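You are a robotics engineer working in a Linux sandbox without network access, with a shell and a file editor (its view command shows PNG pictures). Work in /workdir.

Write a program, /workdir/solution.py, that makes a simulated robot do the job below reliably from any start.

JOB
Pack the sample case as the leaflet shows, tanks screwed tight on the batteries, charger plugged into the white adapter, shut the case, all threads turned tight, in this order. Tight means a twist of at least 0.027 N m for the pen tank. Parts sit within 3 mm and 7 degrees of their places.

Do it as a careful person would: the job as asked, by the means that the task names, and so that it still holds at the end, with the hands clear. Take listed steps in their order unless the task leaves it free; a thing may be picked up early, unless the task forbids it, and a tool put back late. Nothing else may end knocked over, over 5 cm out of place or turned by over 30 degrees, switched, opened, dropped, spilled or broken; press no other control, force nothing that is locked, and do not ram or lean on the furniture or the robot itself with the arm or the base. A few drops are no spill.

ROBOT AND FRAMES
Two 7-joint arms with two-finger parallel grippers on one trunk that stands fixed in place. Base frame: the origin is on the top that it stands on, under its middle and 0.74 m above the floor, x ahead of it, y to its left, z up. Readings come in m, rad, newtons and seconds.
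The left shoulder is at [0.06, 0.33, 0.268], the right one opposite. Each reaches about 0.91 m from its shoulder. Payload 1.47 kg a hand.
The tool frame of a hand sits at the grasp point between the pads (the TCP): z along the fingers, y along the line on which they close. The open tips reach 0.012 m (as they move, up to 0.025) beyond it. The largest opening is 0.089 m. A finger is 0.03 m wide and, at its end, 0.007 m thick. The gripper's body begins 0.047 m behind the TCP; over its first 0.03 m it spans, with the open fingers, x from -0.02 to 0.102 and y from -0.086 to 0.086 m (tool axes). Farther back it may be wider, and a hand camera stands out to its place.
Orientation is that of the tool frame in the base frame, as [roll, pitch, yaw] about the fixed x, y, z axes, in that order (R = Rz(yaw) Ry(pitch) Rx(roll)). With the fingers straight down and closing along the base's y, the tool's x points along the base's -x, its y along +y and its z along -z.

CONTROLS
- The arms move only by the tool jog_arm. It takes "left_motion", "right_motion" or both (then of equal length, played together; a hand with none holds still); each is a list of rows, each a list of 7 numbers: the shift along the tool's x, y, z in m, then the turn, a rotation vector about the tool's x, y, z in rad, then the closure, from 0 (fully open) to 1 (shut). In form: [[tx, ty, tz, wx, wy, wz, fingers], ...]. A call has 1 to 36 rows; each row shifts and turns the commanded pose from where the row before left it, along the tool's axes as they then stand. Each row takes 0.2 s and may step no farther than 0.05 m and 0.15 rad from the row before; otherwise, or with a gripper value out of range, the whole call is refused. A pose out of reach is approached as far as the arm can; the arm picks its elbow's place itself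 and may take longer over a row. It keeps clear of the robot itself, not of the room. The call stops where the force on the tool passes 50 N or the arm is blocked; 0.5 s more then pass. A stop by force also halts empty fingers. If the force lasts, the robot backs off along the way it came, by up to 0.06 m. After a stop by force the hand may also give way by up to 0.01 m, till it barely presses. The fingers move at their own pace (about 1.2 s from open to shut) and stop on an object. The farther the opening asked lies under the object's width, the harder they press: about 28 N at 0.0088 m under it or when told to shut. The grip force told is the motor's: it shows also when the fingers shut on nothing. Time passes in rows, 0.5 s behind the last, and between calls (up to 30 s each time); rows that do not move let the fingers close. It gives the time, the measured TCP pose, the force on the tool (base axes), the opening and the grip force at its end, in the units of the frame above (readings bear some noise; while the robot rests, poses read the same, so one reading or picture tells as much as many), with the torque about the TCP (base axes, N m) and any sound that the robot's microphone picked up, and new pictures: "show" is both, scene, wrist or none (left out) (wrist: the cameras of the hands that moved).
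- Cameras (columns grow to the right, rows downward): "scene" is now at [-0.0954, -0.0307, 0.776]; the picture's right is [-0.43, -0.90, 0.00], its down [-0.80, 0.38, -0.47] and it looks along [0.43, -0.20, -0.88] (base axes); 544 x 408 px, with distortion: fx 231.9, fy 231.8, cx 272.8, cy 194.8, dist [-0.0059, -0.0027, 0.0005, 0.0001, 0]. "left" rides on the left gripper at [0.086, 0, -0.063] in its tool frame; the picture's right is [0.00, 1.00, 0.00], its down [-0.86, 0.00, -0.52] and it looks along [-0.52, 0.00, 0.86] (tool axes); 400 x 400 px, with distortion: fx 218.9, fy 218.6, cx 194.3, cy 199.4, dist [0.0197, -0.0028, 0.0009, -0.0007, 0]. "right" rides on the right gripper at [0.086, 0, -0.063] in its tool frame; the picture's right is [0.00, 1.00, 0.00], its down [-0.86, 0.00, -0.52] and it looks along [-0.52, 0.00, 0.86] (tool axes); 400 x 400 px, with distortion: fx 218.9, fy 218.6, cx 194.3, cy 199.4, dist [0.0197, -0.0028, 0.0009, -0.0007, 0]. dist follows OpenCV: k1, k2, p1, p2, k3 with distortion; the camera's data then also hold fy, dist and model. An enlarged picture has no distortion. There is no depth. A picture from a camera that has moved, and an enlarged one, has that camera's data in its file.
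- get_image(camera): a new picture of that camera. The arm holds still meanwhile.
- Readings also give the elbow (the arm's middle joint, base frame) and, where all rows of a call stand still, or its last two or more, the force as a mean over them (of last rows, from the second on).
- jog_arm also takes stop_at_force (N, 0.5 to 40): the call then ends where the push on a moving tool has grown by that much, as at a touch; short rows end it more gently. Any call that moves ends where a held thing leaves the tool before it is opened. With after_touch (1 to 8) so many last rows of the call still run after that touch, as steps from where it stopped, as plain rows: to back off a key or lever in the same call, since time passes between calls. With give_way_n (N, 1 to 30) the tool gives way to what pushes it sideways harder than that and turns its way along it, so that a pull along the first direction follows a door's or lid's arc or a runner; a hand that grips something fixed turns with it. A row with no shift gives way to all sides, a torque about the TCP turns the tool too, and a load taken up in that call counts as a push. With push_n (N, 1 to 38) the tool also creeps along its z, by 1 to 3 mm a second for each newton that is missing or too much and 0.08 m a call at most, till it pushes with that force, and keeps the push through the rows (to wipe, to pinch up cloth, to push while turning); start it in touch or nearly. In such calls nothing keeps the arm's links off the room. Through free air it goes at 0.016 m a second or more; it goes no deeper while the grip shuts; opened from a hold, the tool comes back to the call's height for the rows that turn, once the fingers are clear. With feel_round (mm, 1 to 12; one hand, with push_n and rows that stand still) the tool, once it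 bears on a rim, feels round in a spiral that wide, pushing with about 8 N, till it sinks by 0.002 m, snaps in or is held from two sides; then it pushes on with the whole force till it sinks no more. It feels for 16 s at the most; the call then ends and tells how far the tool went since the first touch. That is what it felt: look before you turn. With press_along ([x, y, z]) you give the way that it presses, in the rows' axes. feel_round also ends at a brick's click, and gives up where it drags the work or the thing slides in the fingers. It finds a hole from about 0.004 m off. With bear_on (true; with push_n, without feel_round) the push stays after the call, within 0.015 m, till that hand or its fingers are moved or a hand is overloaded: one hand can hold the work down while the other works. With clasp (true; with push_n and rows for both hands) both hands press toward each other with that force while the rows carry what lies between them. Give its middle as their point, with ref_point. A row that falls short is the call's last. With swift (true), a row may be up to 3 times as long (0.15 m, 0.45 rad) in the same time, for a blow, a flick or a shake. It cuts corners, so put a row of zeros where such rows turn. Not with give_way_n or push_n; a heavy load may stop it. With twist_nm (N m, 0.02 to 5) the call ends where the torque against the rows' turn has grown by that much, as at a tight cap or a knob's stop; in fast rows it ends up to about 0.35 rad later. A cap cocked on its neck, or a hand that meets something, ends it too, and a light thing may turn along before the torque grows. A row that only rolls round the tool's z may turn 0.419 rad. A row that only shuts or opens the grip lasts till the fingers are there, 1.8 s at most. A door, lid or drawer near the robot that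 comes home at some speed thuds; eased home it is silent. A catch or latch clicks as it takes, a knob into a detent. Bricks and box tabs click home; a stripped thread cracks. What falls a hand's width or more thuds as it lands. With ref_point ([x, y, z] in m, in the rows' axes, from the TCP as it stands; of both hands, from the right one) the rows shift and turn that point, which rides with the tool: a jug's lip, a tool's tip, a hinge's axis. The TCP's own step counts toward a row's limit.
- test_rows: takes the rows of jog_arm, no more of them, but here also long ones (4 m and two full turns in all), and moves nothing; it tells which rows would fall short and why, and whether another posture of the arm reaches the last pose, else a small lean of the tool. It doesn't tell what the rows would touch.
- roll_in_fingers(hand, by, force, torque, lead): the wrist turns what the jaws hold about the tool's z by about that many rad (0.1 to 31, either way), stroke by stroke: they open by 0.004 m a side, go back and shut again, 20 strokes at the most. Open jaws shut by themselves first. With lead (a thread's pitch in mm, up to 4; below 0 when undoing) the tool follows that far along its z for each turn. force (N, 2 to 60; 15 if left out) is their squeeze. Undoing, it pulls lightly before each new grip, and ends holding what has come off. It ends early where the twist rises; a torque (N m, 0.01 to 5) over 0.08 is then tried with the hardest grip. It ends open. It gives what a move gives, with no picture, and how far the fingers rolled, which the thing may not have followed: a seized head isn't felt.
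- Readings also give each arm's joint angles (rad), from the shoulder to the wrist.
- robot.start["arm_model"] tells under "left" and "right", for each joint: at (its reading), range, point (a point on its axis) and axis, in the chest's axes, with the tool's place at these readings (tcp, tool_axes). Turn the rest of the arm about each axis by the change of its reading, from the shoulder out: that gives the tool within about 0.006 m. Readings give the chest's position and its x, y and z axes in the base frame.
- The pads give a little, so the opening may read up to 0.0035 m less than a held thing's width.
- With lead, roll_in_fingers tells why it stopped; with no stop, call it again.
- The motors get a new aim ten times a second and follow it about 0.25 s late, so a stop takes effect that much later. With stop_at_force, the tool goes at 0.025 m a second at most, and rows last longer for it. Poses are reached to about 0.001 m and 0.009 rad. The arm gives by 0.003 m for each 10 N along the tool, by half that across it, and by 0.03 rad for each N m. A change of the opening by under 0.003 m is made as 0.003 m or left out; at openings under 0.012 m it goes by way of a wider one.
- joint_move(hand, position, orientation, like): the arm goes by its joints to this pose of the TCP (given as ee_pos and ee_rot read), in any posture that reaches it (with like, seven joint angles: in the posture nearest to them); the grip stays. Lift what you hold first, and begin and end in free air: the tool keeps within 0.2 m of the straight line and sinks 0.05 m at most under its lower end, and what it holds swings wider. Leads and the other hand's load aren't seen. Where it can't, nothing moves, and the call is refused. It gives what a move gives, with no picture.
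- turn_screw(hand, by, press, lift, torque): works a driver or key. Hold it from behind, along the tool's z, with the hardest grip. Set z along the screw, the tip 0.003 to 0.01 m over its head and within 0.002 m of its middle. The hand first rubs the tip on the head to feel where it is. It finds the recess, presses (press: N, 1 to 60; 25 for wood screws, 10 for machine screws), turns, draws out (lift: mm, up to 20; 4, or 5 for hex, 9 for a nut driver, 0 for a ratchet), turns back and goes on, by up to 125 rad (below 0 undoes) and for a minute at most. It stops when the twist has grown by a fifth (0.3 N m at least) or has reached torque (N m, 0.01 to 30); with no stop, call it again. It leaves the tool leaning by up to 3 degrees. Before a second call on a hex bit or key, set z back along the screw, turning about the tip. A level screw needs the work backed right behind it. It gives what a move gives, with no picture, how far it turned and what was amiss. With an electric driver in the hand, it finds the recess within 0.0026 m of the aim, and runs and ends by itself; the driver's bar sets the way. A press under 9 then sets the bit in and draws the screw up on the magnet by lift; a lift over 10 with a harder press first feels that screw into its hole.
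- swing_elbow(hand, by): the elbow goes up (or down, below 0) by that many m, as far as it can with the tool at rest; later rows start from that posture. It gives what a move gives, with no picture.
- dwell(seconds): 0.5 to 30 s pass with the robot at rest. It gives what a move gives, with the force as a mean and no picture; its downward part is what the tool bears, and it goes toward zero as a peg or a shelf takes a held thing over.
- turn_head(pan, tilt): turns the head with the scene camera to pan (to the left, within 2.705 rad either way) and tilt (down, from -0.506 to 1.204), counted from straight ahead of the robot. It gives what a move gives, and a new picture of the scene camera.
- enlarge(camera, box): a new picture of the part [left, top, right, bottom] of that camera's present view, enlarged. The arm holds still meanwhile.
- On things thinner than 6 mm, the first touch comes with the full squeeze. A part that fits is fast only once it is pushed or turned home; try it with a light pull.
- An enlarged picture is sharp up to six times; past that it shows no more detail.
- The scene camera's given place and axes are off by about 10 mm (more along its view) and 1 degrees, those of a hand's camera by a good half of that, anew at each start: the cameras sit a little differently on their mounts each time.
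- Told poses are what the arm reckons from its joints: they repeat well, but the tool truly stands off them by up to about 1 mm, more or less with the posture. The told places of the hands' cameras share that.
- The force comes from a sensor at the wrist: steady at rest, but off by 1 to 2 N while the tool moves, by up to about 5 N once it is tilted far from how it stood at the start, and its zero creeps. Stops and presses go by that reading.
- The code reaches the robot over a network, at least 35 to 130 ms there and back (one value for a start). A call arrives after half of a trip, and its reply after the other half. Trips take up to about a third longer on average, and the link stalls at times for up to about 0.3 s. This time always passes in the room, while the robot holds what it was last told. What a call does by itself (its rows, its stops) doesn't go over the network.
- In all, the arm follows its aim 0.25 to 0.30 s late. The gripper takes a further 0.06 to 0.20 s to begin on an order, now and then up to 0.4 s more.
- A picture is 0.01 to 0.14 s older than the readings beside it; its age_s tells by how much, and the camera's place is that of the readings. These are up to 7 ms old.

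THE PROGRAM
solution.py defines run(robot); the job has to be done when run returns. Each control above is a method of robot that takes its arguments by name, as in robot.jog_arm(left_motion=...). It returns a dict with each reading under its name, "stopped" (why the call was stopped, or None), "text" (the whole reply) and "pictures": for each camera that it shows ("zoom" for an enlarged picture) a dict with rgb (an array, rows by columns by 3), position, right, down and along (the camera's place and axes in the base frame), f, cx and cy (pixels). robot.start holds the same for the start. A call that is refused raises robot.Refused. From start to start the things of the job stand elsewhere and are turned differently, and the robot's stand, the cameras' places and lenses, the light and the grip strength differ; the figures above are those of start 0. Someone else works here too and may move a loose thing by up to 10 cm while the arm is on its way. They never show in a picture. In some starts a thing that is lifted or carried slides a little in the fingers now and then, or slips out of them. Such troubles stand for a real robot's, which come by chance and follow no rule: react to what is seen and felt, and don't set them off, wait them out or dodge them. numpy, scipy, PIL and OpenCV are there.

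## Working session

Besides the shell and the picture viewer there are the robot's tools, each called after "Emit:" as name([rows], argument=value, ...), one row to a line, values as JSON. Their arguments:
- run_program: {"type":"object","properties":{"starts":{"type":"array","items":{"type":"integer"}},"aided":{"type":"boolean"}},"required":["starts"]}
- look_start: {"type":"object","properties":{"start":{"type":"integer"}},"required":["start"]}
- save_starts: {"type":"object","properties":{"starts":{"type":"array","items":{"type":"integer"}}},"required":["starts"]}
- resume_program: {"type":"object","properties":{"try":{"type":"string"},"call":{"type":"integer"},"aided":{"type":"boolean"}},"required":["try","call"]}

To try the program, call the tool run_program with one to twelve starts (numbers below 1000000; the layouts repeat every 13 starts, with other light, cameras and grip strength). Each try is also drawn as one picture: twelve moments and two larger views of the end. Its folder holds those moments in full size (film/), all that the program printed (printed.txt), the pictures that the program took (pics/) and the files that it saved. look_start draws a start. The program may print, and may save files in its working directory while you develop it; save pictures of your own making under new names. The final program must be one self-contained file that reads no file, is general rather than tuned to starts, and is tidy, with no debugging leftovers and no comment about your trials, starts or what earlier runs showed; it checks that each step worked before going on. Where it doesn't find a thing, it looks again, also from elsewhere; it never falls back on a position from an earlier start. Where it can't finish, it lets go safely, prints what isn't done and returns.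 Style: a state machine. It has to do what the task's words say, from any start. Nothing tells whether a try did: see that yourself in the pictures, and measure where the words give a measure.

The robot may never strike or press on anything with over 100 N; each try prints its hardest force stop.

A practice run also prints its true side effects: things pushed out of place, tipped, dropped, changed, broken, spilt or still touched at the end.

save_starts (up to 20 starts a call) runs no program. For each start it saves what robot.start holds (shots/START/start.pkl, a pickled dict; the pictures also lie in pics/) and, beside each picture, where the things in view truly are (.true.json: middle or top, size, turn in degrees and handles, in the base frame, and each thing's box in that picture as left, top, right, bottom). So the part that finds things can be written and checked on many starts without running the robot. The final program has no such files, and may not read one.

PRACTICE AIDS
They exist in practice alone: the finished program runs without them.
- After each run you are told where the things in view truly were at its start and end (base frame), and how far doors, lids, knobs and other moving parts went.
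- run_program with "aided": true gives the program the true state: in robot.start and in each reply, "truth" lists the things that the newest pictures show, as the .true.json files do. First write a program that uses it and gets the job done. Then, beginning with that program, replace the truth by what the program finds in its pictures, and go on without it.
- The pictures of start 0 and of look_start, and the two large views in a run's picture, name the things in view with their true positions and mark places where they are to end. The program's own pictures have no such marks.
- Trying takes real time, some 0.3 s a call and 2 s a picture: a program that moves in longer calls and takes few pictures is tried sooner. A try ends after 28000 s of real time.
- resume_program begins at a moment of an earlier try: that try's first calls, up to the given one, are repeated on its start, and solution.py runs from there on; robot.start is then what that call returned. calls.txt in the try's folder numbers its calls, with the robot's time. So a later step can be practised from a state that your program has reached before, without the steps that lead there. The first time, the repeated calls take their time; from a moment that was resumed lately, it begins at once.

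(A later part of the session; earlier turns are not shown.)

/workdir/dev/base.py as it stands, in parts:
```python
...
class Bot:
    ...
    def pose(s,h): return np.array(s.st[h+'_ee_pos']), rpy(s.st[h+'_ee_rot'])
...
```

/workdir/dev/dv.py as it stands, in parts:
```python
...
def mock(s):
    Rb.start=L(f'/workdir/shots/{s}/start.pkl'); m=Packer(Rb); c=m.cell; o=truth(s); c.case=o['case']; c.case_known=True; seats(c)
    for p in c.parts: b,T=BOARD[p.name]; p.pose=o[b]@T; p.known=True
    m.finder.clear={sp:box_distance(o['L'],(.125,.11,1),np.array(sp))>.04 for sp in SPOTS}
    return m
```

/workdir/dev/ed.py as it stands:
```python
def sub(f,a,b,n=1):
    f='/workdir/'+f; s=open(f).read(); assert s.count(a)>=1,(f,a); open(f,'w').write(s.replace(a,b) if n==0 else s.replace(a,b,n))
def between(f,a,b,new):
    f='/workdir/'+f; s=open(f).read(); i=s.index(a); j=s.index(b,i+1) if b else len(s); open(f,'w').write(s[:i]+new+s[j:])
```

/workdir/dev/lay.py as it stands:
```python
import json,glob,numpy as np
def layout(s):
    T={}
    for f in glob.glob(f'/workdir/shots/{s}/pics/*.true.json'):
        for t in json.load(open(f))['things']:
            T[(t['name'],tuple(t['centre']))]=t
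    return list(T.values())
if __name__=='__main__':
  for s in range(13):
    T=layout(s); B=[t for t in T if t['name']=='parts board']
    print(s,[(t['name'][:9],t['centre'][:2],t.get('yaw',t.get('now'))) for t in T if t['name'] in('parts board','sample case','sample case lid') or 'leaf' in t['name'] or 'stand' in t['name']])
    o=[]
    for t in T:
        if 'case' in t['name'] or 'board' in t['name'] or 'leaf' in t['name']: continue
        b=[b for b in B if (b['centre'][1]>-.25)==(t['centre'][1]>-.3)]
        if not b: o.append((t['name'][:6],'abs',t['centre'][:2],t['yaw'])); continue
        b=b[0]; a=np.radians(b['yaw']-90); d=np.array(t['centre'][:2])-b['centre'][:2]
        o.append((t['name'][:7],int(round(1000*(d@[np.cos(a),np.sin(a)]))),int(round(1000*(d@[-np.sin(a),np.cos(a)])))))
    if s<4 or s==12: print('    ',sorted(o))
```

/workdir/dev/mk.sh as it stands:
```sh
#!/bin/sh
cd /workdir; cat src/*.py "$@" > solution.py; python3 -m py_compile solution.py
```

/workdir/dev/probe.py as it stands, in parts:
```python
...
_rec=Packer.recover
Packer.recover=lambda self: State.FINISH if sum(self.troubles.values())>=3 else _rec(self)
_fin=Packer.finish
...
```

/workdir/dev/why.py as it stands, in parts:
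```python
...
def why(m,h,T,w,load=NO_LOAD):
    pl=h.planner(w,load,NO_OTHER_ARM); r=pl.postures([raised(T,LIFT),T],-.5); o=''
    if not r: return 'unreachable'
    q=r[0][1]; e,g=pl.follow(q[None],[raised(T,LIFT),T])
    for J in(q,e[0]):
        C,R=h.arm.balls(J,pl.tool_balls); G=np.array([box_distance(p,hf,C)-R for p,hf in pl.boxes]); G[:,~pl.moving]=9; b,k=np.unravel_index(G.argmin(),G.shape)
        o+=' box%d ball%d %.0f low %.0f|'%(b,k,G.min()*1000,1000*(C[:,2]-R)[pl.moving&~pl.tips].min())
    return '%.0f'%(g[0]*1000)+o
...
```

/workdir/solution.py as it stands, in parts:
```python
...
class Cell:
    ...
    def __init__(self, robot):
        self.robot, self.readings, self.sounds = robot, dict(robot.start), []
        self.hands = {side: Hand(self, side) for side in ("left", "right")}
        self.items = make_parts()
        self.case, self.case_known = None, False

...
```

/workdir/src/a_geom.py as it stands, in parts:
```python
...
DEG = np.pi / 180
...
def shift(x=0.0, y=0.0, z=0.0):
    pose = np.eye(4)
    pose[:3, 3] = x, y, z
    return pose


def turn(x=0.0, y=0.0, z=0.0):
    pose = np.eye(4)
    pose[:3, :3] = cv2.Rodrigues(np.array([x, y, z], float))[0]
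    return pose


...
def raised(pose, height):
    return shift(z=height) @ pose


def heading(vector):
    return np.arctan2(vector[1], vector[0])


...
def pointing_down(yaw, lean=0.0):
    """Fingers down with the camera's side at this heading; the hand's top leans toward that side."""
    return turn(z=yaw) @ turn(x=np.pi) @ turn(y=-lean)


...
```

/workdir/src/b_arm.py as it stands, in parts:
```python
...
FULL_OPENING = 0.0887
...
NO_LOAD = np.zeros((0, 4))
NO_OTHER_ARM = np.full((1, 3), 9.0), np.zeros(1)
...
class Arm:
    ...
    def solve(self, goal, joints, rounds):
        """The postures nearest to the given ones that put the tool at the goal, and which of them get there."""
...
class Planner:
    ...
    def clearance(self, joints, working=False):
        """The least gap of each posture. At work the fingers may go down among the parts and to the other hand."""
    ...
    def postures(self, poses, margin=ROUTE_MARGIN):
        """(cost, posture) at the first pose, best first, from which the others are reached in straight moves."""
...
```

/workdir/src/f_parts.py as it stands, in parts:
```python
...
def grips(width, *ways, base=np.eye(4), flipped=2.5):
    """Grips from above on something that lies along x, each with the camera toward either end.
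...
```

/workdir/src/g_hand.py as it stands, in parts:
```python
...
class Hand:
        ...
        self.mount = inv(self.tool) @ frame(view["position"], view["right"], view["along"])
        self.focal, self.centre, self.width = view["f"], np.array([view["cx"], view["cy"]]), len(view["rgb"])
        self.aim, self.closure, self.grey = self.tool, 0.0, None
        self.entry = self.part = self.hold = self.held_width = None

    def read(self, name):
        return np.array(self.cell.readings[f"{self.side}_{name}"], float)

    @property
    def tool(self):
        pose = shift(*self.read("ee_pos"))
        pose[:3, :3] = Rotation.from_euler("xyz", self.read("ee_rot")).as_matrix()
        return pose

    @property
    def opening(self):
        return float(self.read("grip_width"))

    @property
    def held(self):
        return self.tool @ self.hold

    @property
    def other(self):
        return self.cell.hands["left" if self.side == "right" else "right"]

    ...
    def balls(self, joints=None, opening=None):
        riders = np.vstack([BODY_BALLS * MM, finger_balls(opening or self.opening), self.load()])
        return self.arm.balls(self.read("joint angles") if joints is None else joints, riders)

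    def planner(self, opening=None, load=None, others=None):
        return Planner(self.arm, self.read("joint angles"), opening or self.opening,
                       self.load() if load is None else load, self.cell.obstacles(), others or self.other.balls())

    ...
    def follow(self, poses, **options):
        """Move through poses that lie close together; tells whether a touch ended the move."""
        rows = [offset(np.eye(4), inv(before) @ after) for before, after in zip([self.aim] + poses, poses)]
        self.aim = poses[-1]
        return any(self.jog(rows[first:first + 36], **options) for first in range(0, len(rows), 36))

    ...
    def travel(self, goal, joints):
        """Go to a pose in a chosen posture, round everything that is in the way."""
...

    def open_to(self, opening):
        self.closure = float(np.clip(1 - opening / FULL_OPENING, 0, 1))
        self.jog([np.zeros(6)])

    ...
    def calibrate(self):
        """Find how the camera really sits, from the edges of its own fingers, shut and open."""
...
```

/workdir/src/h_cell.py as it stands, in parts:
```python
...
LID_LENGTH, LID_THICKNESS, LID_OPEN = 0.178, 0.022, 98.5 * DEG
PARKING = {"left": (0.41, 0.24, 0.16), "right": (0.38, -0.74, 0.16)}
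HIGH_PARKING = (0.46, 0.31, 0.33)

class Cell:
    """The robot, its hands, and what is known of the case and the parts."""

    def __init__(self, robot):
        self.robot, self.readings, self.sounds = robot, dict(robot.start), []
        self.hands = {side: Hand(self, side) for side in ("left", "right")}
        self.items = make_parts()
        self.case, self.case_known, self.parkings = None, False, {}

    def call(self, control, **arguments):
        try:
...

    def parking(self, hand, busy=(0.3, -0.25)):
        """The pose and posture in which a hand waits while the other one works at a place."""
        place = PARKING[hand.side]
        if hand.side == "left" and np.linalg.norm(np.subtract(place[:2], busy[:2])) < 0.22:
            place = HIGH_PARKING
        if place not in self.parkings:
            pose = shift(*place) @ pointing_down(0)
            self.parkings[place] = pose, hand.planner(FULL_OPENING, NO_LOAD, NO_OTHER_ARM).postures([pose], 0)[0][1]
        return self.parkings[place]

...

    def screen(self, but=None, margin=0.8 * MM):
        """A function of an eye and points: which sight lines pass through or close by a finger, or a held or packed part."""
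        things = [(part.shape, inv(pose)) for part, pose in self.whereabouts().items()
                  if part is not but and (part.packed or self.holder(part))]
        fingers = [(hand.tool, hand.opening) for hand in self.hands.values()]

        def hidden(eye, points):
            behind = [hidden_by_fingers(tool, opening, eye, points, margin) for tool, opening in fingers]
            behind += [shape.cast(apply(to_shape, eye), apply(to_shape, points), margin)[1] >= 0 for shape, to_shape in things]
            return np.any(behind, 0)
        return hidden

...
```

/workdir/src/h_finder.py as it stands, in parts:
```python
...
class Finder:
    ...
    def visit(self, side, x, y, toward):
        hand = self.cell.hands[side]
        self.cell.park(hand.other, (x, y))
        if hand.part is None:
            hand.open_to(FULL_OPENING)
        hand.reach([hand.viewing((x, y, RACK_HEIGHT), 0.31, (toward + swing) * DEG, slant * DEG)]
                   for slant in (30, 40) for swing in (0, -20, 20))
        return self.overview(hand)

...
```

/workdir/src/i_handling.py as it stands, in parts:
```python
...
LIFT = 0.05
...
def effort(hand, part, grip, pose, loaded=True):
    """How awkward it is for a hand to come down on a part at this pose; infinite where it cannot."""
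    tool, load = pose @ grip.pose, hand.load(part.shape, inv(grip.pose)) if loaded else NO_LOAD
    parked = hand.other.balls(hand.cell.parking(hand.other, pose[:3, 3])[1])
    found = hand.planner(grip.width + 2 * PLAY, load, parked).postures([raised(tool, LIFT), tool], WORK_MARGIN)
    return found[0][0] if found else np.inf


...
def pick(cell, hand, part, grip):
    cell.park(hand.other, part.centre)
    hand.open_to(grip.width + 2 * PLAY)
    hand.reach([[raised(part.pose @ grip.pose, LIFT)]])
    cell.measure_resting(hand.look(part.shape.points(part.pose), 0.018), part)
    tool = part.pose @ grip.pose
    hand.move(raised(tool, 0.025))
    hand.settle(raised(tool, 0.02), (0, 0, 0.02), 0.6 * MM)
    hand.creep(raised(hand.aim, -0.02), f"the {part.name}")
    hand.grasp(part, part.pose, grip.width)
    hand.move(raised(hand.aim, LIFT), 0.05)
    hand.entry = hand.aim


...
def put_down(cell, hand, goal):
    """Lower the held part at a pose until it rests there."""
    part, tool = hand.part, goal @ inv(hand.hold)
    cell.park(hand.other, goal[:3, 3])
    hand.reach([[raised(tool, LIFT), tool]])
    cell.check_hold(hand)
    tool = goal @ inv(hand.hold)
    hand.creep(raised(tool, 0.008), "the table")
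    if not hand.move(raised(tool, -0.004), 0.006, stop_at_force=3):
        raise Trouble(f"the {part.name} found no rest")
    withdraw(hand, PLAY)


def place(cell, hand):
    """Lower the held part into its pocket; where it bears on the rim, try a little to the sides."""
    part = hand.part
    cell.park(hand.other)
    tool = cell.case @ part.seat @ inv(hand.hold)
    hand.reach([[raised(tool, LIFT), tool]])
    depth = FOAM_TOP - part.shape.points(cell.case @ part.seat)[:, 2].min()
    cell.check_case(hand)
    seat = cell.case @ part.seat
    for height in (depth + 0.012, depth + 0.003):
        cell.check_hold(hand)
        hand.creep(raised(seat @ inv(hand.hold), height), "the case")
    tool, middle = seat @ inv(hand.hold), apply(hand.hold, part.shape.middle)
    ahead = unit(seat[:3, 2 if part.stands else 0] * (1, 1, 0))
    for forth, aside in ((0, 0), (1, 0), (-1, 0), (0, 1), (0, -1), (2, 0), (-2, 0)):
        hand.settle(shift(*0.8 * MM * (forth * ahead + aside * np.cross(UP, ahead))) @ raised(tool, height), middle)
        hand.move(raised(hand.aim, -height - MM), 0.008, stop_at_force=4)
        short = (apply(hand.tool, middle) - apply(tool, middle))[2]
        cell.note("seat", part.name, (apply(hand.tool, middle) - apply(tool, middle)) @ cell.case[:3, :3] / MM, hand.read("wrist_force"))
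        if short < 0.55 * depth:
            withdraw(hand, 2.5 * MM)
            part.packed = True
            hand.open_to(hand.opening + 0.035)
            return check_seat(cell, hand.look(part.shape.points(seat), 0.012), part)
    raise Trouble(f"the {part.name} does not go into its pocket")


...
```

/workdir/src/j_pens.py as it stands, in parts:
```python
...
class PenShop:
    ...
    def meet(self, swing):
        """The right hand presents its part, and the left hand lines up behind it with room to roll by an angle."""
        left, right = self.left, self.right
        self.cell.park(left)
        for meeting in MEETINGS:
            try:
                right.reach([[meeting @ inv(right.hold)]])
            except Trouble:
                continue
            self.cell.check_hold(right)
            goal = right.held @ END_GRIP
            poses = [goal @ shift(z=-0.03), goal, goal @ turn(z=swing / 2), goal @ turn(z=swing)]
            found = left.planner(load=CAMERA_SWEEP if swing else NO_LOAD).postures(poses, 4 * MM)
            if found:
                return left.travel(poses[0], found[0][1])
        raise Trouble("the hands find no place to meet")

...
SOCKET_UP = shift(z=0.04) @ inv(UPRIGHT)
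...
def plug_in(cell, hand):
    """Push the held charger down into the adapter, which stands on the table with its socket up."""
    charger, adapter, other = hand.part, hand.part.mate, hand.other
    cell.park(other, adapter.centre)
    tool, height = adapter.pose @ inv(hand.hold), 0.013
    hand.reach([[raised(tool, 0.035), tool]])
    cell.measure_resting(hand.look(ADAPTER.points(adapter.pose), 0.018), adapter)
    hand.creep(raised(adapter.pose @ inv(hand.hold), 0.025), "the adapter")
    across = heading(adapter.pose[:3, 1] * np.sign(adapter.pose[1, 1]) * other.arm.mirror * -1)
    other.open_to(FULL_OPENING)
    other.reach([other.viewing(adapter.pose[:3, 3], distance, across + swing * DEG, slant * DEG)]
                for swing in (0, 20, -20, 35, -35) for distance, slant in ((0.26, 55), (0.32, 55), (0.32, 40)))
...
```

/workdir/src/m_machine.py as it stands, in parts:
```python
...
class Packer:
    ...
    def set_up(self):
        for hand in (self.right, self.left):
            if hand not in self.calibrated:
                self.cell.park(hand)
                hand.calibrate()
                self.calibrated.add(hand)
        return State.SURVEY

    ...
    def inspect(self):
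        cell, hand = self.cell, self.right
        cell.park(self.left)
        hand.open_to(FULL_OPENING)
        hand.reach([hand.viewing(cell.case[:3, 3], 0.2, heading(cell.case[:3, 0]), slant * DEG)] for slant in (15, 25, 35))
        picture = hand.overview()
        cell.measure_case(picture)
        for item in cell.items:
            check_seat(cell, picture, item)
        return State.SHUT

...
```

```bash
cd /workdir && cat dev/t12.py dev/why.py dev/dv.py dev/ov.py dev/off.py; ls; ls dev; ls tries 2>/dev/null | tail -20
```

```text
exec(open('/workdir/dev/dv.py').read())
for s in map(int,sys.argv[1:]):
    m=mock(s); c=m.cell; o=''; t0=time.time()
    for it in c.items:
        m.item=it
        for part in ([it.mate] if it.mate else [])+[it]:
            m.part=part; hands,goals=m.errand(); cost,h,g,T=choose_grip(hands,part,part.pose,part.grips,goals)
            o+=' %s:'%part.name[:3]+('%s%d/%.1f'%(h.side[0],part.grips.index(g),cost)+('r%.0f'%(np.linalg.norm(rotvec(T@inv(part.pose)))/DEG) if part.stands else '') if h else '----')
            if part.name=='white adapter': part.pose=goals[0][0]
    print(s,o,'%.0fs'%(time.time()-t0),flush=True)
exec(open('/workdir/dev/dv.py').read())
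def why(m,h,T,w,load=NO_LOAD):
    pl=h.planner(w,load,NO_OTHER_ARM); r=pl.postures([raised(T,LIFT),T],-.5); o=''
    if not r: return 'unreachable'
    q=r[0][1]; e,g=pl.follow(q[None],[raised(T,LIFT),T])
    for J in(q,e[0]):
        C,R=h.arm.balls(J,pl.tool_balls); G=np.array([box_distance(p,hf,C)-R for p,hf in pl.boxes]); G[:,~pl.moving]=9; b,k=np.unravel_index(G.argmin(),G.shape)
        o+=' box%d ball%d %.0f low %.0f|'%(b,k,G.min()*1000,1000*(C[:,2]-R)[pl.moving&~pl.tips].min())
    return '%.0f'%(g[0]*1000)+o
if __name__=='__main__':
  m=mock(11); p=[p for p in m.cell.parts if p.name=='car adapter'][0]; print(p.centre,heading(p.pose[:3,0])/DEG)
  for g in p.grips:
    for h in(m.left,m.right): print(h.side,why(m,h,p.pose@g.pose,g.width+.008),'   seat',why(m,h,m.cell.case@p.seat@g.pose,g.width+.008))
exec(open('/workdir/dev/off.py').read())
from PIL import Image
A0=np.arctan2(0.518,0.8555); MNT=shift(0.086,0,-0.063); MNT[:3,:3]=np.array([[0,1,0],[-np.cos(A0),0,-np.sin(A0)],[-np.sin(A0),0,np.cos(A0)]]).T
def toolof(st,h):
    T=shift(*st[h+'_ee_pos']); T[:3,:3]=Rotation.from_euler('xyz',st[h+'_ee_rot']).as_matrix(); return T
def draw(rgb,pic,items,k=2,txt=''):
    im=cv2.resize((255*(rgb/255.)**0.7).astype(np.uint8),None,fx=k,fy=k,interpolation=cv2.INTER_CUBIC)
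    for P,c in items:
        for u in (pic.pixels(P)+.5)*k-.5:
            if 0<=u[0]<im.shape[1]-1 and 0<=u[1]<im.shape[0]-1: im[int(round(u[1])),int(round(u[0]))]=c; cv2.circle(im,(int(u[0]*16),int(u[1]*16)),10,c,-1,cv2.LINE_AA,4)
    cv2.putText(im,txt,(4,14),0,.5,(255,255,0)); return im
def sheet(ims,cols,out='/workdir/pics/m1.png'):
    h=max(i.shape[0] for i in ims); w=max(i.shape[1] for i in ims); W=np.zeros((h*((len(ims)+cols-1)//cols),w*min(cols,len(ims)),3),np.uint8)
    for k,i in enumerate(ims): W[k//cols*h:k//cols*h+i.shape[0],k%cols*w:k%cols*w+i.shape[1]]=i
    Image.fromarray(W).save(out)
def mm(x,y,z,yaw): return shift(x*MM,y*MM,z*MM)@turn(z=yaw*DEG)
def oldpic(f,s,h):
    d=L(f); T=toolof(d['st'],h)
    return d,Picture(d['pic'],T@L('/workdir/dev/ms.pkl')[s,h]),T
class Rb:
    Refused=Exception
BOARD={'tank 1':('L',mm(105,-85,20,90)),'tank 2':('L',mm(55,-85,20,90)),'charger':('L',mm(-28,-75,20,180)),'adapter':('L',mm(-70,-75,20,180)),'car adapter':('L',mm(-95,53,20,-90)),'tin':('L',mm(60,55,4,0)@UPRIGHT),
 'purple battery':('R',mm(55,72,20,90)),'white battery':('R',mm(105,72,20,90)),**{f'coil {i+1}':('L',mm(-28,y,9,0)@UPRIGHT) for i,y in enumerate((0,40,80))},**{f'{n} bottle':('R',mm(-25,y,20,180)) for n,y in(('green',80),('red',30),('brown',-20),('yellow',-70))}}
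BOARD['white adapter']=BOARD.pop('adapter'); BOARD['tin']=('L',mm(60,55,4,180)@UPRIGHT)
Cell.note=lambda self,*a: print('   ',*a)
def seats(c):
    for p in c.items:
        k=p.name.split()[0]
        if 'bottle' in p.name: p.seat=placed_at(-8.5,BOTTLE_ROWS[BOTTLE_COLOURS.index(k)],-.2,180)
        if 'battery' in p.name: p.seat=placed_at(PEN_ROWS[PEN_COLOURS.index(k)],-31,-.75,90)
def mock(s):
    Rb.start=L(f'/workdir/shots/{s}/start.pkl'); m=Packer(Rb); c=m.cell; o=truth(s); c.case=o['case']; c.case_known=True; seats(c)
    for p in c.parts: b,T=BOARD[p.name]; p.pose=o[b]@T; p.known=True
    m.finder.clear={sp:box_distance(o['L'],(.125,.11,1),np.array(sp))>.04 for sp in SPOTS}
    return m
exec(open('/workdir/dev/dv.py').read())
PARTS={p.name:p for it in make_parts() for p in (it,it.mate) if p}
def view(run,n):
    d=L(glob.glob(f'/workdir/runs/{run}*/v{n:03d}.pkl')[0]); return d,Picture(d['shot'],d['pose'],d.get('grey',0.0))
def shape_of(d,name):
    sh=PARTS[name].shape
    return sh+PARTS[name].mate.shape if PARTS[name].mate and d['parts'][name][2] else sh
def overlay(run,n,k=1.25):
    d,p=view(run,n); items=[]
    for name,(T,packed,joined) in d['parts'].items():
        if T is not None and p.shows(p.pixels(apply(T,PARTS[name].shape.middle)),-100):
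            items.append((apply(T,shape_of(d,name).outline(apply(inv(T),p.eye),2*MM)[0]),(255,0,0)))
    if d['case'] is not None: items.append((apply(d['case'],RIM_POINTS),(0,255,0)))
    return draw(d['shot']['rgb'],p,items,k*400/len(d['shot']['rgb'])*(2 if len(d['shot']['rgb'])>500 and k>1.25 else 1),f'{n} {d["by"]}')
if __name__=='__main__' and sys.argv[0].endswith('ov.py'):
    run=sys.argv[1]; K=float(os.environ.get('K',1)); sheet([overlay(run,int(n),K) for n in sys.argv[2:]],int(os.environ.get('C',4)))
import os; os.environ['OMP_NUM_THREADS']='1'; os.environ['OPENBLAS_NUM_THREADS']='1'
import glob,pickle,time,sys,json
sys.path.insert(0,'/workdir/dev')
exec(''.join(open(f).read() for f in sorted(glob.glob('/workdir/src/*.py'))))
np.set_printoptions(precision=4,suppress=True,linewidth=170)
from lay import layout
def L(f): return pickle.load(open(f,'rb'))
OFF={'pen tank':None,'plug-in charger':(-16,-75,90),'white mains adapter':(-90,-75,90),'seal tin':(60,55,90),'car adapter':(-95,24,180),
 'purple pen battery':(55,31,90+90),'white pen battery':(105,31,180),'cherry sample bottle':(-56,30,270),'menthol sample bottle':(-56,80,270),'tobacco sample bottle':(-56,-20,270),'vanilla sample bottle':(-56,-70,270)}
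def truth(s):
    T=layout(s%13); o={}
    for t in T:
        if t['name']=='sample case': o['case']=shift(*t['centre'][:2],0.026)@turn(z=(t['yaw']-90)*DEG)
        if OFF.get(t['name']):
            x,y,a=OFF[t['name']]; o['R' if t['centre'][1]<-.3 else 'L']=shift(*t['centre'][:2])@turn(z=(t['yaw']-a)*DEG)@shift(-x*MM,-y*MM)
    return o
__pycache__
dev
old
pics
runs
shots
solution.py
src
start0
ba.py
base.py
col.py
dims.py
dv.py
e1.py
e2.py
e3.py
e4.py
e5.py
e6.py
e7.py
ed.py
f1.py
fe.pkl
he.pkl
kin.py
lay.py
mk.sh
mont.py
ms.pkl
off.py
ov.py
probe.py
sv.py
t1.py
t10.py
t11.py
t12.py
t13.py
t14.py
t15.py
t16.py
t17.py
t18.py
t19.py
t2.py
t3.py
t4.py
t5.py
t6.py
t7.py
t8.py
t9.py
util.py
views.pkl
vis0.py
why.py
```

```bash
cd /workdir && cat > dev/t20.py <<'EOF'
__name__='x'
exec(open('/workdir/dev/why.py').read())
for s in map(int,sys.argv[1:]):
  m=mock(s); p=[p for p in m.cell.parts if p.name=='car adapter'][0]; print(s,p.centre,heading(p.pose[:3,0])/DEG,'case',m.cell.case[:2,3],heading(m.cell.case[:3,0])/DEG)
  for g in p.grips:
    for h in(m.left,m.right): print('  ',p.grips.index(g),h.side,'%.1f %.1f'%(effort(h,p,g,p.pose,False),effort(h,p,g,m.cell.case@p.seat)),why(m,h,p.pose@g.pose,g.width+.008),'   seat',why(m,h,m.cell.case@p.seat@g.pose,g.width+.008))
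EOF
python3 dev/t20.py 1 2 4 7
```

```text
1 [0.1085 0.0786 0.02  ] -83.0 case [ 0.268 -0.287] 3.0
   0 left inf 0.4 unreachable    seat 32 box6 ball38 66 low 102| box6 ball22 56 low 52|
   0 right inf 0.5 24 box0 ball38 24 low 94| box0 ball38 24 low 44|    seat 32 box6 ball38 66 low 102| box6 ball38 59 low 52|
   1 left inf 0.6 unreachable    seat 30 box5 ball7 57 low 100| box5 ball7 58 low 50|
   1 right inf 0.6 22 box1 ball46 31 low 92| box0 ball38 32 low 42|    seat 30 box6 ball6 39 low 100| box6 ball6 34 low 50|
   2 left inf 0.7 unreachable    seat 32 box6 ball39 66 low 102| box6 ball22 55 low 52|
   2 right inf 0.5 24 box0 ball39 24 low 94| box0 ball39 24 low 44|    seat 32 box6 ball39 66 low 102| box6 ball39 59 low 52|
   3 left inf 1.6 -67 box4 ball16 -67 low 80| box4 ball16 -18 low 30|    seat 18 box5 ball7 56 low 88| box5 ball7 57 low 38|
   3 right inf 1.3 10 box2 ball19 16 low 80| box2 ball19 18 low 30|    seat 18 box6 ball39 66 low 88| box6 ball39 58 low 38|
2 [0.1468 0.1217 0.02  ] -96.0 case [ 0.277 -0.225] -32.0
   0 left inf 0.3 unreachable    seat 32 box6 ball38 66 low 102| box6 ball38 59 low 52|
   0 right inf 1.0 24 box6 ball7 67 low 94| box6 ball7 65 low 44|    seat 32 box6 ball6 42 low 102| box2 ball15 51 low 52|
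   1 left inf 0.5 unreachable    seat 30 box6 ball38 66 low 100| box6 ball38 58 low 50|
   1 right inf 1.0 22 box6 ball7 66 low 92| box6 ball7 64 low 42|    seat 30 box3 ball6 36 low 100| box3 ball6 45 low 50|
   2 left inf 0.6 -60 box4 ball16 -60 low 94| box4 ball16 -40 low 44|    seat 32 box6 ball39 66 low 102| box6 ball39 59 low 52|
   2 right inf 0.4 24 box2 ball19 46 low 94| box2 ball19 49 low 44|    seat 32 box6 ball39 66 low 102| box6 ball39 59 low 52|
   3 left inf 1.5 unreachable    seat 18 box6 ball39 66 low 88| box6 ball39 58 low 38|
   3 right inf 1.3 10 box2 ball13 50 low 80| box2 ball13 42 low 30|    seat 18 box6 ball39 66 low 88| box6 ball39 58 low 38|
4 [0.1318 0.1037 0.02  ] -96.0 case [ 0.253 -0.228] 6.0
   0 left inf 0.5 -35 box4 ball16 -35 low 94| box4 ball16 10 low 44|    seat 32 box5 ball7 57 low 102| box6 ball22 56 low 52|
   0 right inf 0.8 24 box1 ball46 65 low 94| box1 ball36 50 low 44|    seat 32 box6 ball38 66 low 102| box6 ball38 59 low 52|
   1 left inf 0.7 unreachable    seat 30 box2 ball19 55 low 100| box2 ball19 44 low 50|
   1 right inf 1.0 22 box1 ball46 66 low 92| box1 ball36 65 low 42|    seat 30 box6 ball6 36 low 100| box6 ball6 33 low 50|
   2 left inf 0.8 -39 box4 ball16 -39 low 94| box4 ball16 -23 low 44|    seat 32 box5 ball7 57 low 102| box6 ball22 56 low 52|
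   2 right inf 0.4 24 box2 ball19 37 low 94| box2 ball19 39 low 44|    seat 32 box6 ball39 66 low 102| box6 ball39 59 low 52|
   3 left inf 1.7 -109 box4 ball16 -108 low 80| box4 ball16 -107 low 30|    seat 18 box2 ball19 46 low 88| box2 ball19 32 low 38|
   3 right inf 1.3 10 box2 ball19 41 low 80| box2 ball19 44 low 30|    seat 18 box6 ball39 66 low 88| box6 ball39 58 low 38|
7 [0.1391 0.1062 0.02  ] -84.0 case [ 0.3   -0.206] -2.0
   0 left inf 0.4 unreachable    seat 32 box6 ball38 66 low 102| box6 ball22 58 low 52|
   0 right inf 0.5 24 box0 ball38 64 low 94| box0 ball38 64 low 44|    seat 32 box6 ball38 66 low 102| box6 ball38 59 low 52|
   1 left inf 0.6 unreachable    seat 30 box6 ball38 66 low 100| box6 ball38 58 low 50|
   1 right inf 0.7 22 box1 ball46 71 low 92| box0 ball38 71 low 42|    seat 30 box5 ball7 61 low 100| box6 ball38 58 low 50|
   2 left inf 0.7 unreachable    seat 32 box6 ball39 66 low 102| box6 ball22 57 low 52|
   2 right inf 0.5 24 box2 ball19 29 low 94| box2 ball19 32 low 44|    seat 32 box6 ball39 66 low 102| box6 ball39 59 low 52|
   3 left inf 1.5 -118 box4 ball16 -114 low 80| box4 ball16 -114 low 30|    seat 18 box6 ball39 66 low 88| box6 ball39 58 low 38|
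   3 right inf 1.3 10 box2 ball19 29 low 80| box2 ball19 33 low 30|    seat 18 box6 ball39 66 low 88| box6 ball39 58 low 38|
```

View /workdir/start0/pics/000_scene.png

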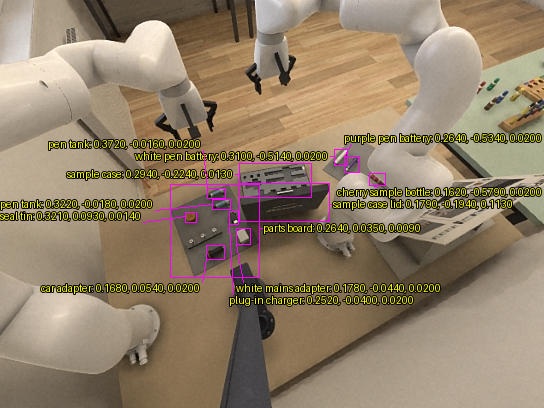

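```bash
cd /workdir && cat > dev/t21.py <<'EOF'
__name__='x'
exec(open('/workdir/dev/why.py').read())
for s in map(int,sys.argv[1:]):
  m=mock(s); c=m.cell; p=[p for p in m.cell.parts if p.name=='car adapter'][0]; h=m.right
  for busy in ((0.3,-.25),(.4,.24)):
    pose,J=c.parking(m.left,busy); O=m.left.balls(J); print(s,'left',J)
    for g in p.grips[:3:2]:
      T=p.pose@g.pose; pl=h.planner(g.width+.008,NO_LOAD,NO_OTHER_ARM); q=pl.postures([raised(T,LIFT),T])[0][1]
      C,R=h.arm.balls(q,pl.tool_balls); D=np.linalg.norm(C[:,None]-O[0],axis=-1)-R[:,None]-O[1]; a,b=np.unravel_index(D.argmin(),D.shape)
      print('   ',a,C[a],b,O[0][b],'%.0f'%(D.min()*1e3))
EOF
python3 dev/t21.py 1 2 4 7
```

```text
1 left [-0.287  -0.3148  0.5264  2.5275  0.2001  0.8984  0.0919]
    25 [0.0959 0.182  0.3289] 7 [0.0728 0.2348 0.3127] -30
    25 [0.0958 0.1819 0.3289] 7 [0.0728 0.2348 0.3127] -30
1 left [-0.4979 -0.303   0.4666  2.0221  0.1367  1.3934 -0.0742]
    25 [0.0959 0.182  0.3289] 7 [0.0929 0.2398 0.3129] -30
    25 [0.0958 0.1819 0.3289] 7 [0.0929 0.2398 0.3129] -30
2 left [-0.2858 -0.3157  0.5254  2.5284  0.2005  0.8985  0.0922]
    25 [0.1577 0.2253 0.3292] 7 [0.073  0.2348 0.3127] -3
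    22 [0.096 0.159 0.348] 7 [0.073  0.2348 0.3127] -6
2 left [-0.4969 -0.3041  0.4655  2.0233  0.1371  1.3933 -0.0742]
    25 [0.1577 0.2253 0.3292] 7 [0.0931 0.2399 0.3128] -22
    25 [0.1576 0.2254 0.3291] 7 [0.0931 0.2399 0.3128] -22
4 left [-0.2853 -0.3162  0.5247  2.5286  0.2004  0.8987  0.0919]
    25 [0.1426 0.2072 0.3289] 7 [0.0729 0.2348 0.3127] -13
    25 [0.1425 0.2072 0.3289] 7 [0.0729 0.2348 0.3127] -13
4 left [-0.4965 -0.3043  0.4649  2.0232  0.1369  1.3936 -0.0744]
    25 [0.1426 0.2072 0.3289] 7 [0.093  0.2398 0.3128] -29
    25 [0.1425 0.2072 0.3289] 7 [0.093  0.2398 0.3128] -29
7 left [-0.2869 -0.3157  0.5256  2.5281  0.2004  0.8988  0.0911]
    25 [0.1281 0.2097 0.3291] 7 [0.0729 0.2345 0.3127] -27
    25 [0.1282 0.2098 0.329 ] 7 [0.0729 0.2345 0.3127] -27
7 left [-0.4982 -0.3035  0.4661  2.0224  0.1368  1.3937 -0.0749]
    25 [0.1281 0.2097 0.3291] 7 [0.093  0.2396 0.3128] -41
    25 [0.1282 0.2098 0.329 ] 7 [0.093  0.2396 0.3128] -41
```

```bash
cd /workdir && cat > dev/t21.py <<'EOF'
__name__='x'
exec(open('/workdir/dev/why.py').read())
ms={s:mock(s) for s in (1,2,4,7,9,11,12)}
m=ms[1]; c=m.cell
print(m.left.arm.limits.T)
print('right',c.parking(m.right)[1])
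Q={}
for s,m in ms.items():
    p=[p for p in m.cell.parts if p.name=='car adapter'][0]; h=m.right; g=p.grips[0]
    T=p.pose@g.pose; pl=h.planner(g.width+.008,NO_LOAD,NO_OTHER_ARM); q=pl.postures([raised(T,LIFT),T])[0][1]
    e,_=pl.follow(q[None],[raised(T,LIFT),T]); Q[s]=[h.arm.balls(x,pl.tool_balls) for x in (q,e[0])]
for place in (PARKING['left'],HIGH_PARKING):
  for j1 in (0,.4,.8,1.2,1.6,2.0):
    pose=shift(*place)@pointing_down(0)
    J,ok=m.left.arm.solve(pose,np.array([[j1,-.2,.25-j1,2.4,0,1,0]]),40); J=J[0]
    O=m.left.balls(J); pl=m.left.planner(FULL_OPENING,NO_LOAD,NO_OTHER_ARM)
    print(place,J,ok,'clear %.0f'%(pl.clearance(J[None])[0]*1e3),[int(1e3*min((np.linalg.norm(C[:,None]-O[0],axis=-1)-R[:,None]-O[1]).min() for C,R in Q[s])) for s in Q])
EOF
python3 dev/t21.py
```

```text
[[-3.0543 -2.0246 -3.0543 -0.0524 -3.0543 -1.6581 -3.0543]
 [ 3.0543  2.0595  3.0543  3.1591  3.0543  3.1067  3.0543]]
right [-0.6031  0.2479 -0.327   1.9481  0.0963  0.9605 -0.9763]Traceback (most recent call last):
  File "/workdir/dev/t21.py", line 10, in <module>
    T=p.pose@g.pose; pl=h.planner(g.width+.008,NO_LOAD,NO_OTHER_ARM); q=pl.postures([raised(T,LIFT),T])[0][1]
                                                                        ~~~~~~~~~~~~~~~~~~~~~~~~~~~~~~~^^^
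IndexError: list index out of range
```

```bash
cd /workdir && sed -i 's/q=pl.postures(\[raised(T,LIFT),T\])\[0\]\[1\]/q=pl.postures([raised(T,LIFT),T],-1)[0][1]; print(s,pl.clearance(q[None],True))/' dev/t21.py && python3 dev/t21.py
```

```text
[[-3.0543 -2.0246 -3.0543 -0.0524 -3.0543 -1.6581 -3.0543]
 [ 3.0543  2.0595  3.0543  3.1591  3.0543  3.1067  3.0543]]
right [-0.6031  0.2479 -0.327   1.9481  0.0963  0.9605 -0.9763]
1 [0.0237]
2 [0.067]
4 [0.0649]
7 [0.064]
9 [0.0742]
11 [-0.0027]
12 [0.0519]
(0.41, 0.24, 0.16) [-0.0065 -0.2817  0.2529  2.5297  0.0898  0.8871  0.18  ] [ True] clear 13 [-16, 21, 10, -3, 21, 17, 0]
(0.41, 0.24, 0.16) [ 0.3683 -0.2746 -0.1143  2.5303 -0.04    0.8846  0.2836] [ True] clear -16 [15, 35, 33, 21, 35, 45, 30]
(0.41, 0.24, 0.16) [ 0.7309 -0.3053 -0.4685  2.5274 -0.1747  0.8957  0.3912] [ True] clear -45 [38, 46, 47, 35, 44, 75, 44]
(0.41, 0.24, 0.16) [ 1.0387 -0.3763 -0.7637  2.5201 -0.3238  0.9253  0.5104] [ True] clear -77 [50, 43, 50, 41, 41, 87, 52]
(0.41, 0.24, 0.16) [ 1.0985 -0.3983 -0.8197  2.5177 -0.36    0.9354  0.5394] [ True] clear -85 [52, 43, 49, 40, 41, 89, 52]
(0.41, 0.24, 0.16) [ 1.2381 -0.4664 -0.9465  2.5099 -0.4583  0.9696  0.6182] [ True] clear -105 [55, 41, 48, 39, 39, 95, 50]
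(0.46, 0.31, 0.33) [-0.1132 -0.2686  0.1407  2.023   0.0379  1.3848  0.0156] [ True] clear 8 [-23, 11, 0, -14, 13, 11, -9]
(0.46, 0.31, 0.33) [ 0.3099 -0.2733 -0.2238  2.0227 -0.061   1.386   0.1054] [ True] clear -23 [9, 33, 31, 19, 32, 39, 28]
(0.46, 0.31, 0.33) [ 0.7437 -0.3283 -0.5846  2.0192 -0.1816  1.402   0.2149] [ True] clear -57 [38, 46, 48, 36, 44, 76, 44]
(0.46, 0.31, 0.33) [ 1.0923 -0.44   -0.8399  2.0105 -0.3255  1.4426  0.3456] [ True] clear -96 [52, 43, 49, 40, 41, 89, 52]
(0.46, 0.31, 0.33) [ 1.0946 -0.441  -0.8413  2.0104 -0.3267  1.4431  0.3467] [ True] clear -96 [52, 43, 49, 40, 41, 89, 52]
(0.46, 0.31, 0.33) [ 1.2455 -0.5243 -0.9293  2.0027 -0.4145  1.4803  0.4263] [ True] clear -117 [55, 41, 48, 39, 39, 95, 50]
```

```bash
cd /workdir && cat > dev/t21.py <<'EOF'
__name__='x'
exec(open('/workdir/dev/why.py').read())
ms={s:mock(s) for s in (1,2,4,7,9,11,12)}
m=ms[1]; c=m.cell
Q={}
for s,m in ms.items():
    p=[p for p in m.cell.parts if p.name=='car adapter'][0]; h=m.right; g=p.grips[0]
    T=p.pose@g.pose; pl=h.planner(g.width+.008,NO_LOAD,NO_OTHER_ARM); q=pl.postures([raised(T,LIFT),T],-1)[0][1]
    e,_=pl.follow(q[None],[raised(T,LIFT),T]); Q[s]=[h.arm.balls(x,pl.tool_balls) for x in (q,e[0])]
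for nm in('white adapter','charger'):
  p=[p for p in m.cell.parts if p.name==nm][0]; g=p.grips[0]
  for sp in ((.33,.25,0),(.3,.19,0),(.39,.28,0)):
    T=shift(*sp)@turn(z=-40*DEG)@SOCKET_UP@g.pose; q=pl.postures([raised(T,LIFT),T],-1)[0][1]
    e,_=pl.follow(q[None],[raised(T,LIFT),T]); Q[nm,sp]=[h.arm.balls(x,pl.tool_balls) for x in (q,e[0])]
for place in ((.55,.25,.3),(.6,.25,.35),(.6,.2,.35),(.62,.28,.4),(.65,.25,.35)):
  for j1 in (.4,.8,1.2):
    pose=shift(*place)@pointing_down(0)
    J,ok=m.left.arm.solve(pose,np.array([[j1,.1,.25-j1,1.6,0,1,0]]),40); J=J[0]
    O=m.left.balls(J); pl=m.left.planner(FULL_OPENING,NO_LOAD,NO_OTHER_ARM)
    print(place,J.round(2),ok,'clear %.0f'%(pl.clearance(J[None])[0]*1e3),[int(1e3*min((np.linalg.norm(C[:,None]-O[0],axis=-1)-R[:,None]-O[1]).min() for C,R in Q[s])) for s in Q])
EOF
python3 dev/t21.py
```

```text
(0.55, 0.25, 0.3) [ 0.36  0.06 -0.21  1.76  0.01  1.32  0.15] [ True] clear 12 [0, 35, 29, 14, 34, 31, 19, 42, 99, -21, 38, 100, -12]
(0.55, 0.25, 0.3) [ 0.76  0.07 -0.62  1.76  0.04  1.32  0.13] [ True] clear 20 [35, 46, 49, 36, 44, 65, 45, 42, 99, -21, 38, 100, -12]
(0.55, 0.25, 0.3) [ 1.16  0.11 -1.05  1.76  0.1   1.32  0.08] [ True] clear 34 [52, 42, 48, 40, 40, 87, 51, 42, 99, -21, 38, 100, -12]
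(0.6, 0.25, 0.35) [ 0.32  0.26 -0.22  1.37  0.05  1.52  0.11] [ True] clear 26 [-11, 16, 7, -6, 16, 21, 0, 98, 151, 35, 90, 146, 32]
(0.6, 0.25, 0.35) [ 0.65  0.3  -0.63  1.37  0.17  1.53  0.03] [ True] clear 51 [4, 23, 21, 10, 23, 35, 19, 98, 151, 35, 90, 146, 32]
(0.6, 0.25, 0.35) [ 0.91  0.4  -1.01  1.36  0.33  1.56 -0.07] [ True] clear 84 [10, 13, 17, 8, 12, 44, 15, 98, 151, 35, 90, 146, 32]
(0.6, 0.2, 0.35) [ 0.37  0.29 -0.17  1.32  0.05  1.53  0.21] [ True] clear 39 [-12, 14, 7, -6, 13, 20, 0, 84, 128, 31, 67, 118, 13]
(0.6, 0.2, 0.35) [ 0.69  0.33 -0.59  1.32  0.18  1.54  0.12] [ True] clear 64 [3, 20, 18, 7, 20, 34, 15, 84, 128, 31, 67, 118, 13]
(0.6, 0.2, 0.35) [ 0.95  0.43 -0.98  1.31  0.36  1.58  0.02] [ True] clear 83 [7, 8, 12, 4, 7, 41, 12, 84, 128, 31, 67, 118, 13]
(0.62, 0.28, 0.4) [ 0.25  0.4  -0.25  1.03  0.1   1.72  0.04] [ True] clear 25 [-24, -3, -12, -24, -1, 11, -18, 146, 201, 91, 142, 199, 91]
(0.62, 0.28, 0.4) [ 0.51  0.45 -0.67  1.03  0.28  1.75 -0.06] [ True] clear 53 [-20, 0, 0, -10, 0, 13, -6, 146, 201, 91, 142, 199, 91]
(0.62, 0.28, 0.4) [ 0.68  0.54 -1.01  1.01  0.47  1.79 -0.15] [ True] clear 84 [-18, -5, -7, -17, -6, 13, -9, 146, 201, 91, 142, 199, 91]
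(0.65, 0.25, 0.35) [ 0.28  0.48 -0.22  1.05  0.1   1.62  0.08] [ True] clear 36 [-29, -10, -19, -32, -10, 7, -25, 142, 192, 78, 130, 183, 66]
(0.65, 0.25, 0.35) [ 0.52  0.54 -0.64  1.04  0.32  1.65 -0.02] [ True] clear 67 [-28, -11, -10, -19, -11, 6, -14, 142, 192, 78, 130, 183, 66]
(0.65, 0.25, 0.35) [ 0.68  0.64 -0.99  1.03  0.53  1.71 -0.13] [ True] clear 85 [-28, -18, -19, -29, -19, 4, -21, 142, 173, 78, 130, 183, 66]
```

```bash
cd /workdir && cat > /tmp/e.py <<'EOF'
exec(open('/workdir/dev/ed.py').read())
between('src/h_cell.py','PARKING = {"left"','\n\nclass Cell','''# Postures in which a hand waits low over the table, and one in which the empty left arm leaves the most room.
PARKING = {"left": (-0.29, -0.31, 0.53, 2.53, 0.2, 0.9, 0.09), "right": (-0.6, 0.25, -0.33, 1.95, 0.1, 0.96, -0.98)}
OUT_OF_THE_WAY = (1.16, 0.1, -1.05, 1.45, 0.1, 1.6, 0.1)
''')
sub('src/h_cell.py','self.case, self.case_known, self.parkings = None, False, {}','self.case, self.case_known = None, False')
between('src/h_cell.py','    def parking(self','    def screen(','')
sub('src/g_hand.py','''    def open_to(self''','''    @property
    def parking(self):
        return np.array(OUT_OF_THE_WAY if self.side == "left" and self.part is None else PARKING[self.side])

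    def park(self, joints=None):
        joints = self.parking if joints is None else np.array(joints)
        if np.abs(joints - self.read("joint angles")).max() > 0.2:
            self.travel(self.arm.tool(joints), joints)

    def open_to(self''')
sub('src/h_finder.py','self.cell.park(hand.other, (x, y))','hand.other.park()')
sub('src/i_handling.py','hand.other.balls(hand.cell.parking(hand.other, pose[:3, 3])[1])','hand.other.balls(hand.other.parking)')
sub('src/i_handling.py','cell.park(hand.other, part.centre)','hand.other.park()')
sub('src/i_handling.py','cell.park(hand.other, goal[:3, 3])','hand.other.park()')
sub('src/i_handling.py','cell.park(hand.other)','hand.other.park()')
sub('src/j_pens.py','self.cell.park(left)','left.park(PARKING["left"])')
sub('src/j_pens.py','cell.park(other, adapter.centre)','other.park()')
sub('src/m_machine.py','''                self.cell.park(hand)
                hand.calibrate()''','''                hand.park(PARKING[hand.side])
                hand.calibrate()''')
sub('src/m_machine.py','cell.park(self.left)','self.left.park()')
sub('src/m_machine.py','self.cell.park(hand)','hand.park()')
EOF
python3 /tmp/e.py; grep -n "park" src/*.py | cut -c1-150; (python3 dev/t12.py 0 1 2 3 4 5 6 & python3 dev/t12.py 7 8 9 10 11 12; wait)
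```

```text
src/g_hand.py:127:    def parking(self):
src/g_hand.py:130:    def park(self, joints=None):
src/g_hand.py:131:        joints = self.parking if joints is None else np.array(joints)
src/h_finder.py:22:        hand.other.park()
src/i_handling.py:10:    parked = hand.other.balls(hand.other.parking)
src/i_handling.py:11:    found = hand.planner(grip.width + 2 * PLAY, load, parked).postures([raised(tool, LIFT), tool], WORK_MARGIN)
src/i_handling.py:35:    hand.other.park()
src/i_handling.py:58:    hand.other.park()
src/i_handling.py:71:    hand.other.park()
src/j_pens.py:23:        left.park(PARKING["left"])
src/j_pens.py:155:    other.park()
src/m_machine.py:46:                hand.park(PARKING[hand.side])
src/m_machine.py:155:        self.left.park()
src/m_machine.py:182:                hand.park()
0  tan:r0/1.3 whi:r0/2.4 tan:r0/1.4 pur:r0/3.0 car:r0/3.1 whi:---- cha:l1/3.2 red:r0/2.8 yel:r0/2.7 gre:r0/3.1 bro:r0/2.8 tin:l0/1.9r0 coi:l1/0.7r0 coi:l1/0.9r0 coi:r0/1.5r0 2s
7  tan:r0/1.7 whi:r0/2.6 tan:r0/1.7 pur:r0/2.9 car:r0/2.9 whi:l0/2.9 cha:l1/3.1 red:r0/2.9 yel:r0/2.7 gre:r0/2.9 bro:r0/2.5 tin:l0/2.2r0 coi:r0/1.5r0 coi:r0/1.5r0 coi:r0/1.5r0 2s
8  tan:r0/1.7 whi:r0/2.7 tan:r0/1.7 pur:r0/2.9 car:l0/1.7 whi:l0/2.8 cha:l1/3.0 red:r0/2.7 yel:r0/2.4 gre:r0/2.6 bro:r0/2.5 tin:l0/2.0r0 coi:l1/0.7r0 coi:l1/0.7r0 coi:l1/0.9r0 2s
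1  tan:r0/1.7 whi:r0/2.7 tan:r0/1.7 pur:r0/2.9 car:r0/2.7 whi:l0/2.9 cha:l1/3.1 red:r0/2.5 yel:r0/2.4 gre:r0/3.0 bro:r0/2.5 tin:l0/2.1r0 coi:r0/1.6r0 coi:r1/1.7r0 coi:r1/1.7r0 2s
9  tan:r0/2.0 whi:r0/3.0 tan:r0/1.9 pur:r0/3.0 car:r0/2.5 whi:l0/2.9 cha:l0/3.2 red:r0/2.6 yel:r0/2.6 gre:r0/2.8 bro:r0/2.4 tin:l0/2.2r0 coi:r0/1.5r0 coi:r1/1.5r0 coi:r1/1.4r0 2s
2  tan:r1/2.0 whi:r2/4.1 tan:r1/3.0 pur:r2/4.2 car:r0/2.8 whi:l1/3.4 cha:r1/4.9 red:r0/2.8 yel:r0/2.9 gre:r0/2.9 bro:r0/3.2 tin:l0/2.2r0 coi:l1/1.4r0 coi:r0/1.5r0 coi:r0/1.5r0 2s
10  tan:r1/2.1 whi:r0/3.1 tan:r1/2.6 pur:r0/3.2 car:r0/2.4 whi:l1/3.2 cha:l1/3.5 red:r0/2.6 yel:r0/2.6 gre:r0/2.9 bro:r0/2.6 tin:l0/2.0r0 coi:l1/0.9r0 coi:l0/1.4r0 coi:r0/1.4r0 2s
3  tan:r0/1.7 whi:r2/2.8 tan:r0/1.7 pur:r2/3.0 car:r0/2.7 whi:l1/3.3 cha:l1/3.1 red:r0/2.8 yel:r0/2.9 gre:r0/2.7 bro:r0/2.7 tin:l0/1.9r0 coi:l1/0.7r0 coi:l1/1.0r0 coi:r0/1.5r0 2s
11  tan:r0/1.7 whi:r0/2.8 tan:r0/1.7 pur:r0/3.1 car:r1/4.3 whi:l0/2.9 cha:l1/3.1 red:r0/2.7 yel:r0/2.4 gre:r0/2.6 bro:r0/2.3 tin:l0/2.0r0 coi:l0/1.3r0 coi:r0/1.6r0 coi:r1/1.7r0 2s
4  tan:r0/1.4 whi:r0/2.3 tan:r0/1.5 pur:r0/2.6 car:r0/2.6 whi:l0/2.9 cha:l1/3.1 red:r0/2.9 yel:r0/2.9 gre:r0/3.1 bro:r0/2.8 tin:l0/2.1r0 coi:l1/1.1r0 coi:r0/1.6r0 coi:r0/1.7r0 2s
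5  tan:r0/1.7 whi:r0/2.7 tan:r0/1.9 pur:r0/2.9 car:r0/2.4 whi:l0/2.8 cha:l1/3.1 red:r0/2.7 yel:r0/2.5 gre:r0/2.6 bro:r0/2.6 tin:l0/2.0r0 coi:l1/0.8r0 coi:l1/1.1r0 coi:r1/1.7r0 2s
12  tan:r0/1.7 whi:r0/2.8 tan:r0/1.7 pur:r0/3.2 car:r0/2.7 whi:l0/2.9 cha:l1/3.1 red:r0/3.0 yel:r0/2.5 gre:r1/4.2 bro:r0/2.6 tin:l0/2.1r0 coi:l1/1.1r0 coi:r0/1.5r0 coi:r1/1.5r0 2s
6  tan:r0/1.7 whi:r0/2.6 tan:r0/1.7 pur:r0/2.6 car:r0/2.8 whi:l0/2.8 cha:l1/3.1 red:r0/2.5 yel:r0/2.4 gre:r0/3.5 bro:r0/2.5 tin:l0/2.1r0 coi:l1/1.0r0 coi:r1/1.6r0 coi:r1/1.7r0 2s
```

```bash
cd /workdir && sed -i 's/left.park(PARKING\["left"\])/left.park()/' src/j_pens.py && sed -i 's/sum(self.troubles.values())>=3/sum(self.troubles.values())>=5/' dev/probe.py && dev/mk.sh dev/probe.py; du -sh runs; df -h . | tail -1
```

```text
951M	runs
/dev/vda        252G  2.5G   79G   3% /
```

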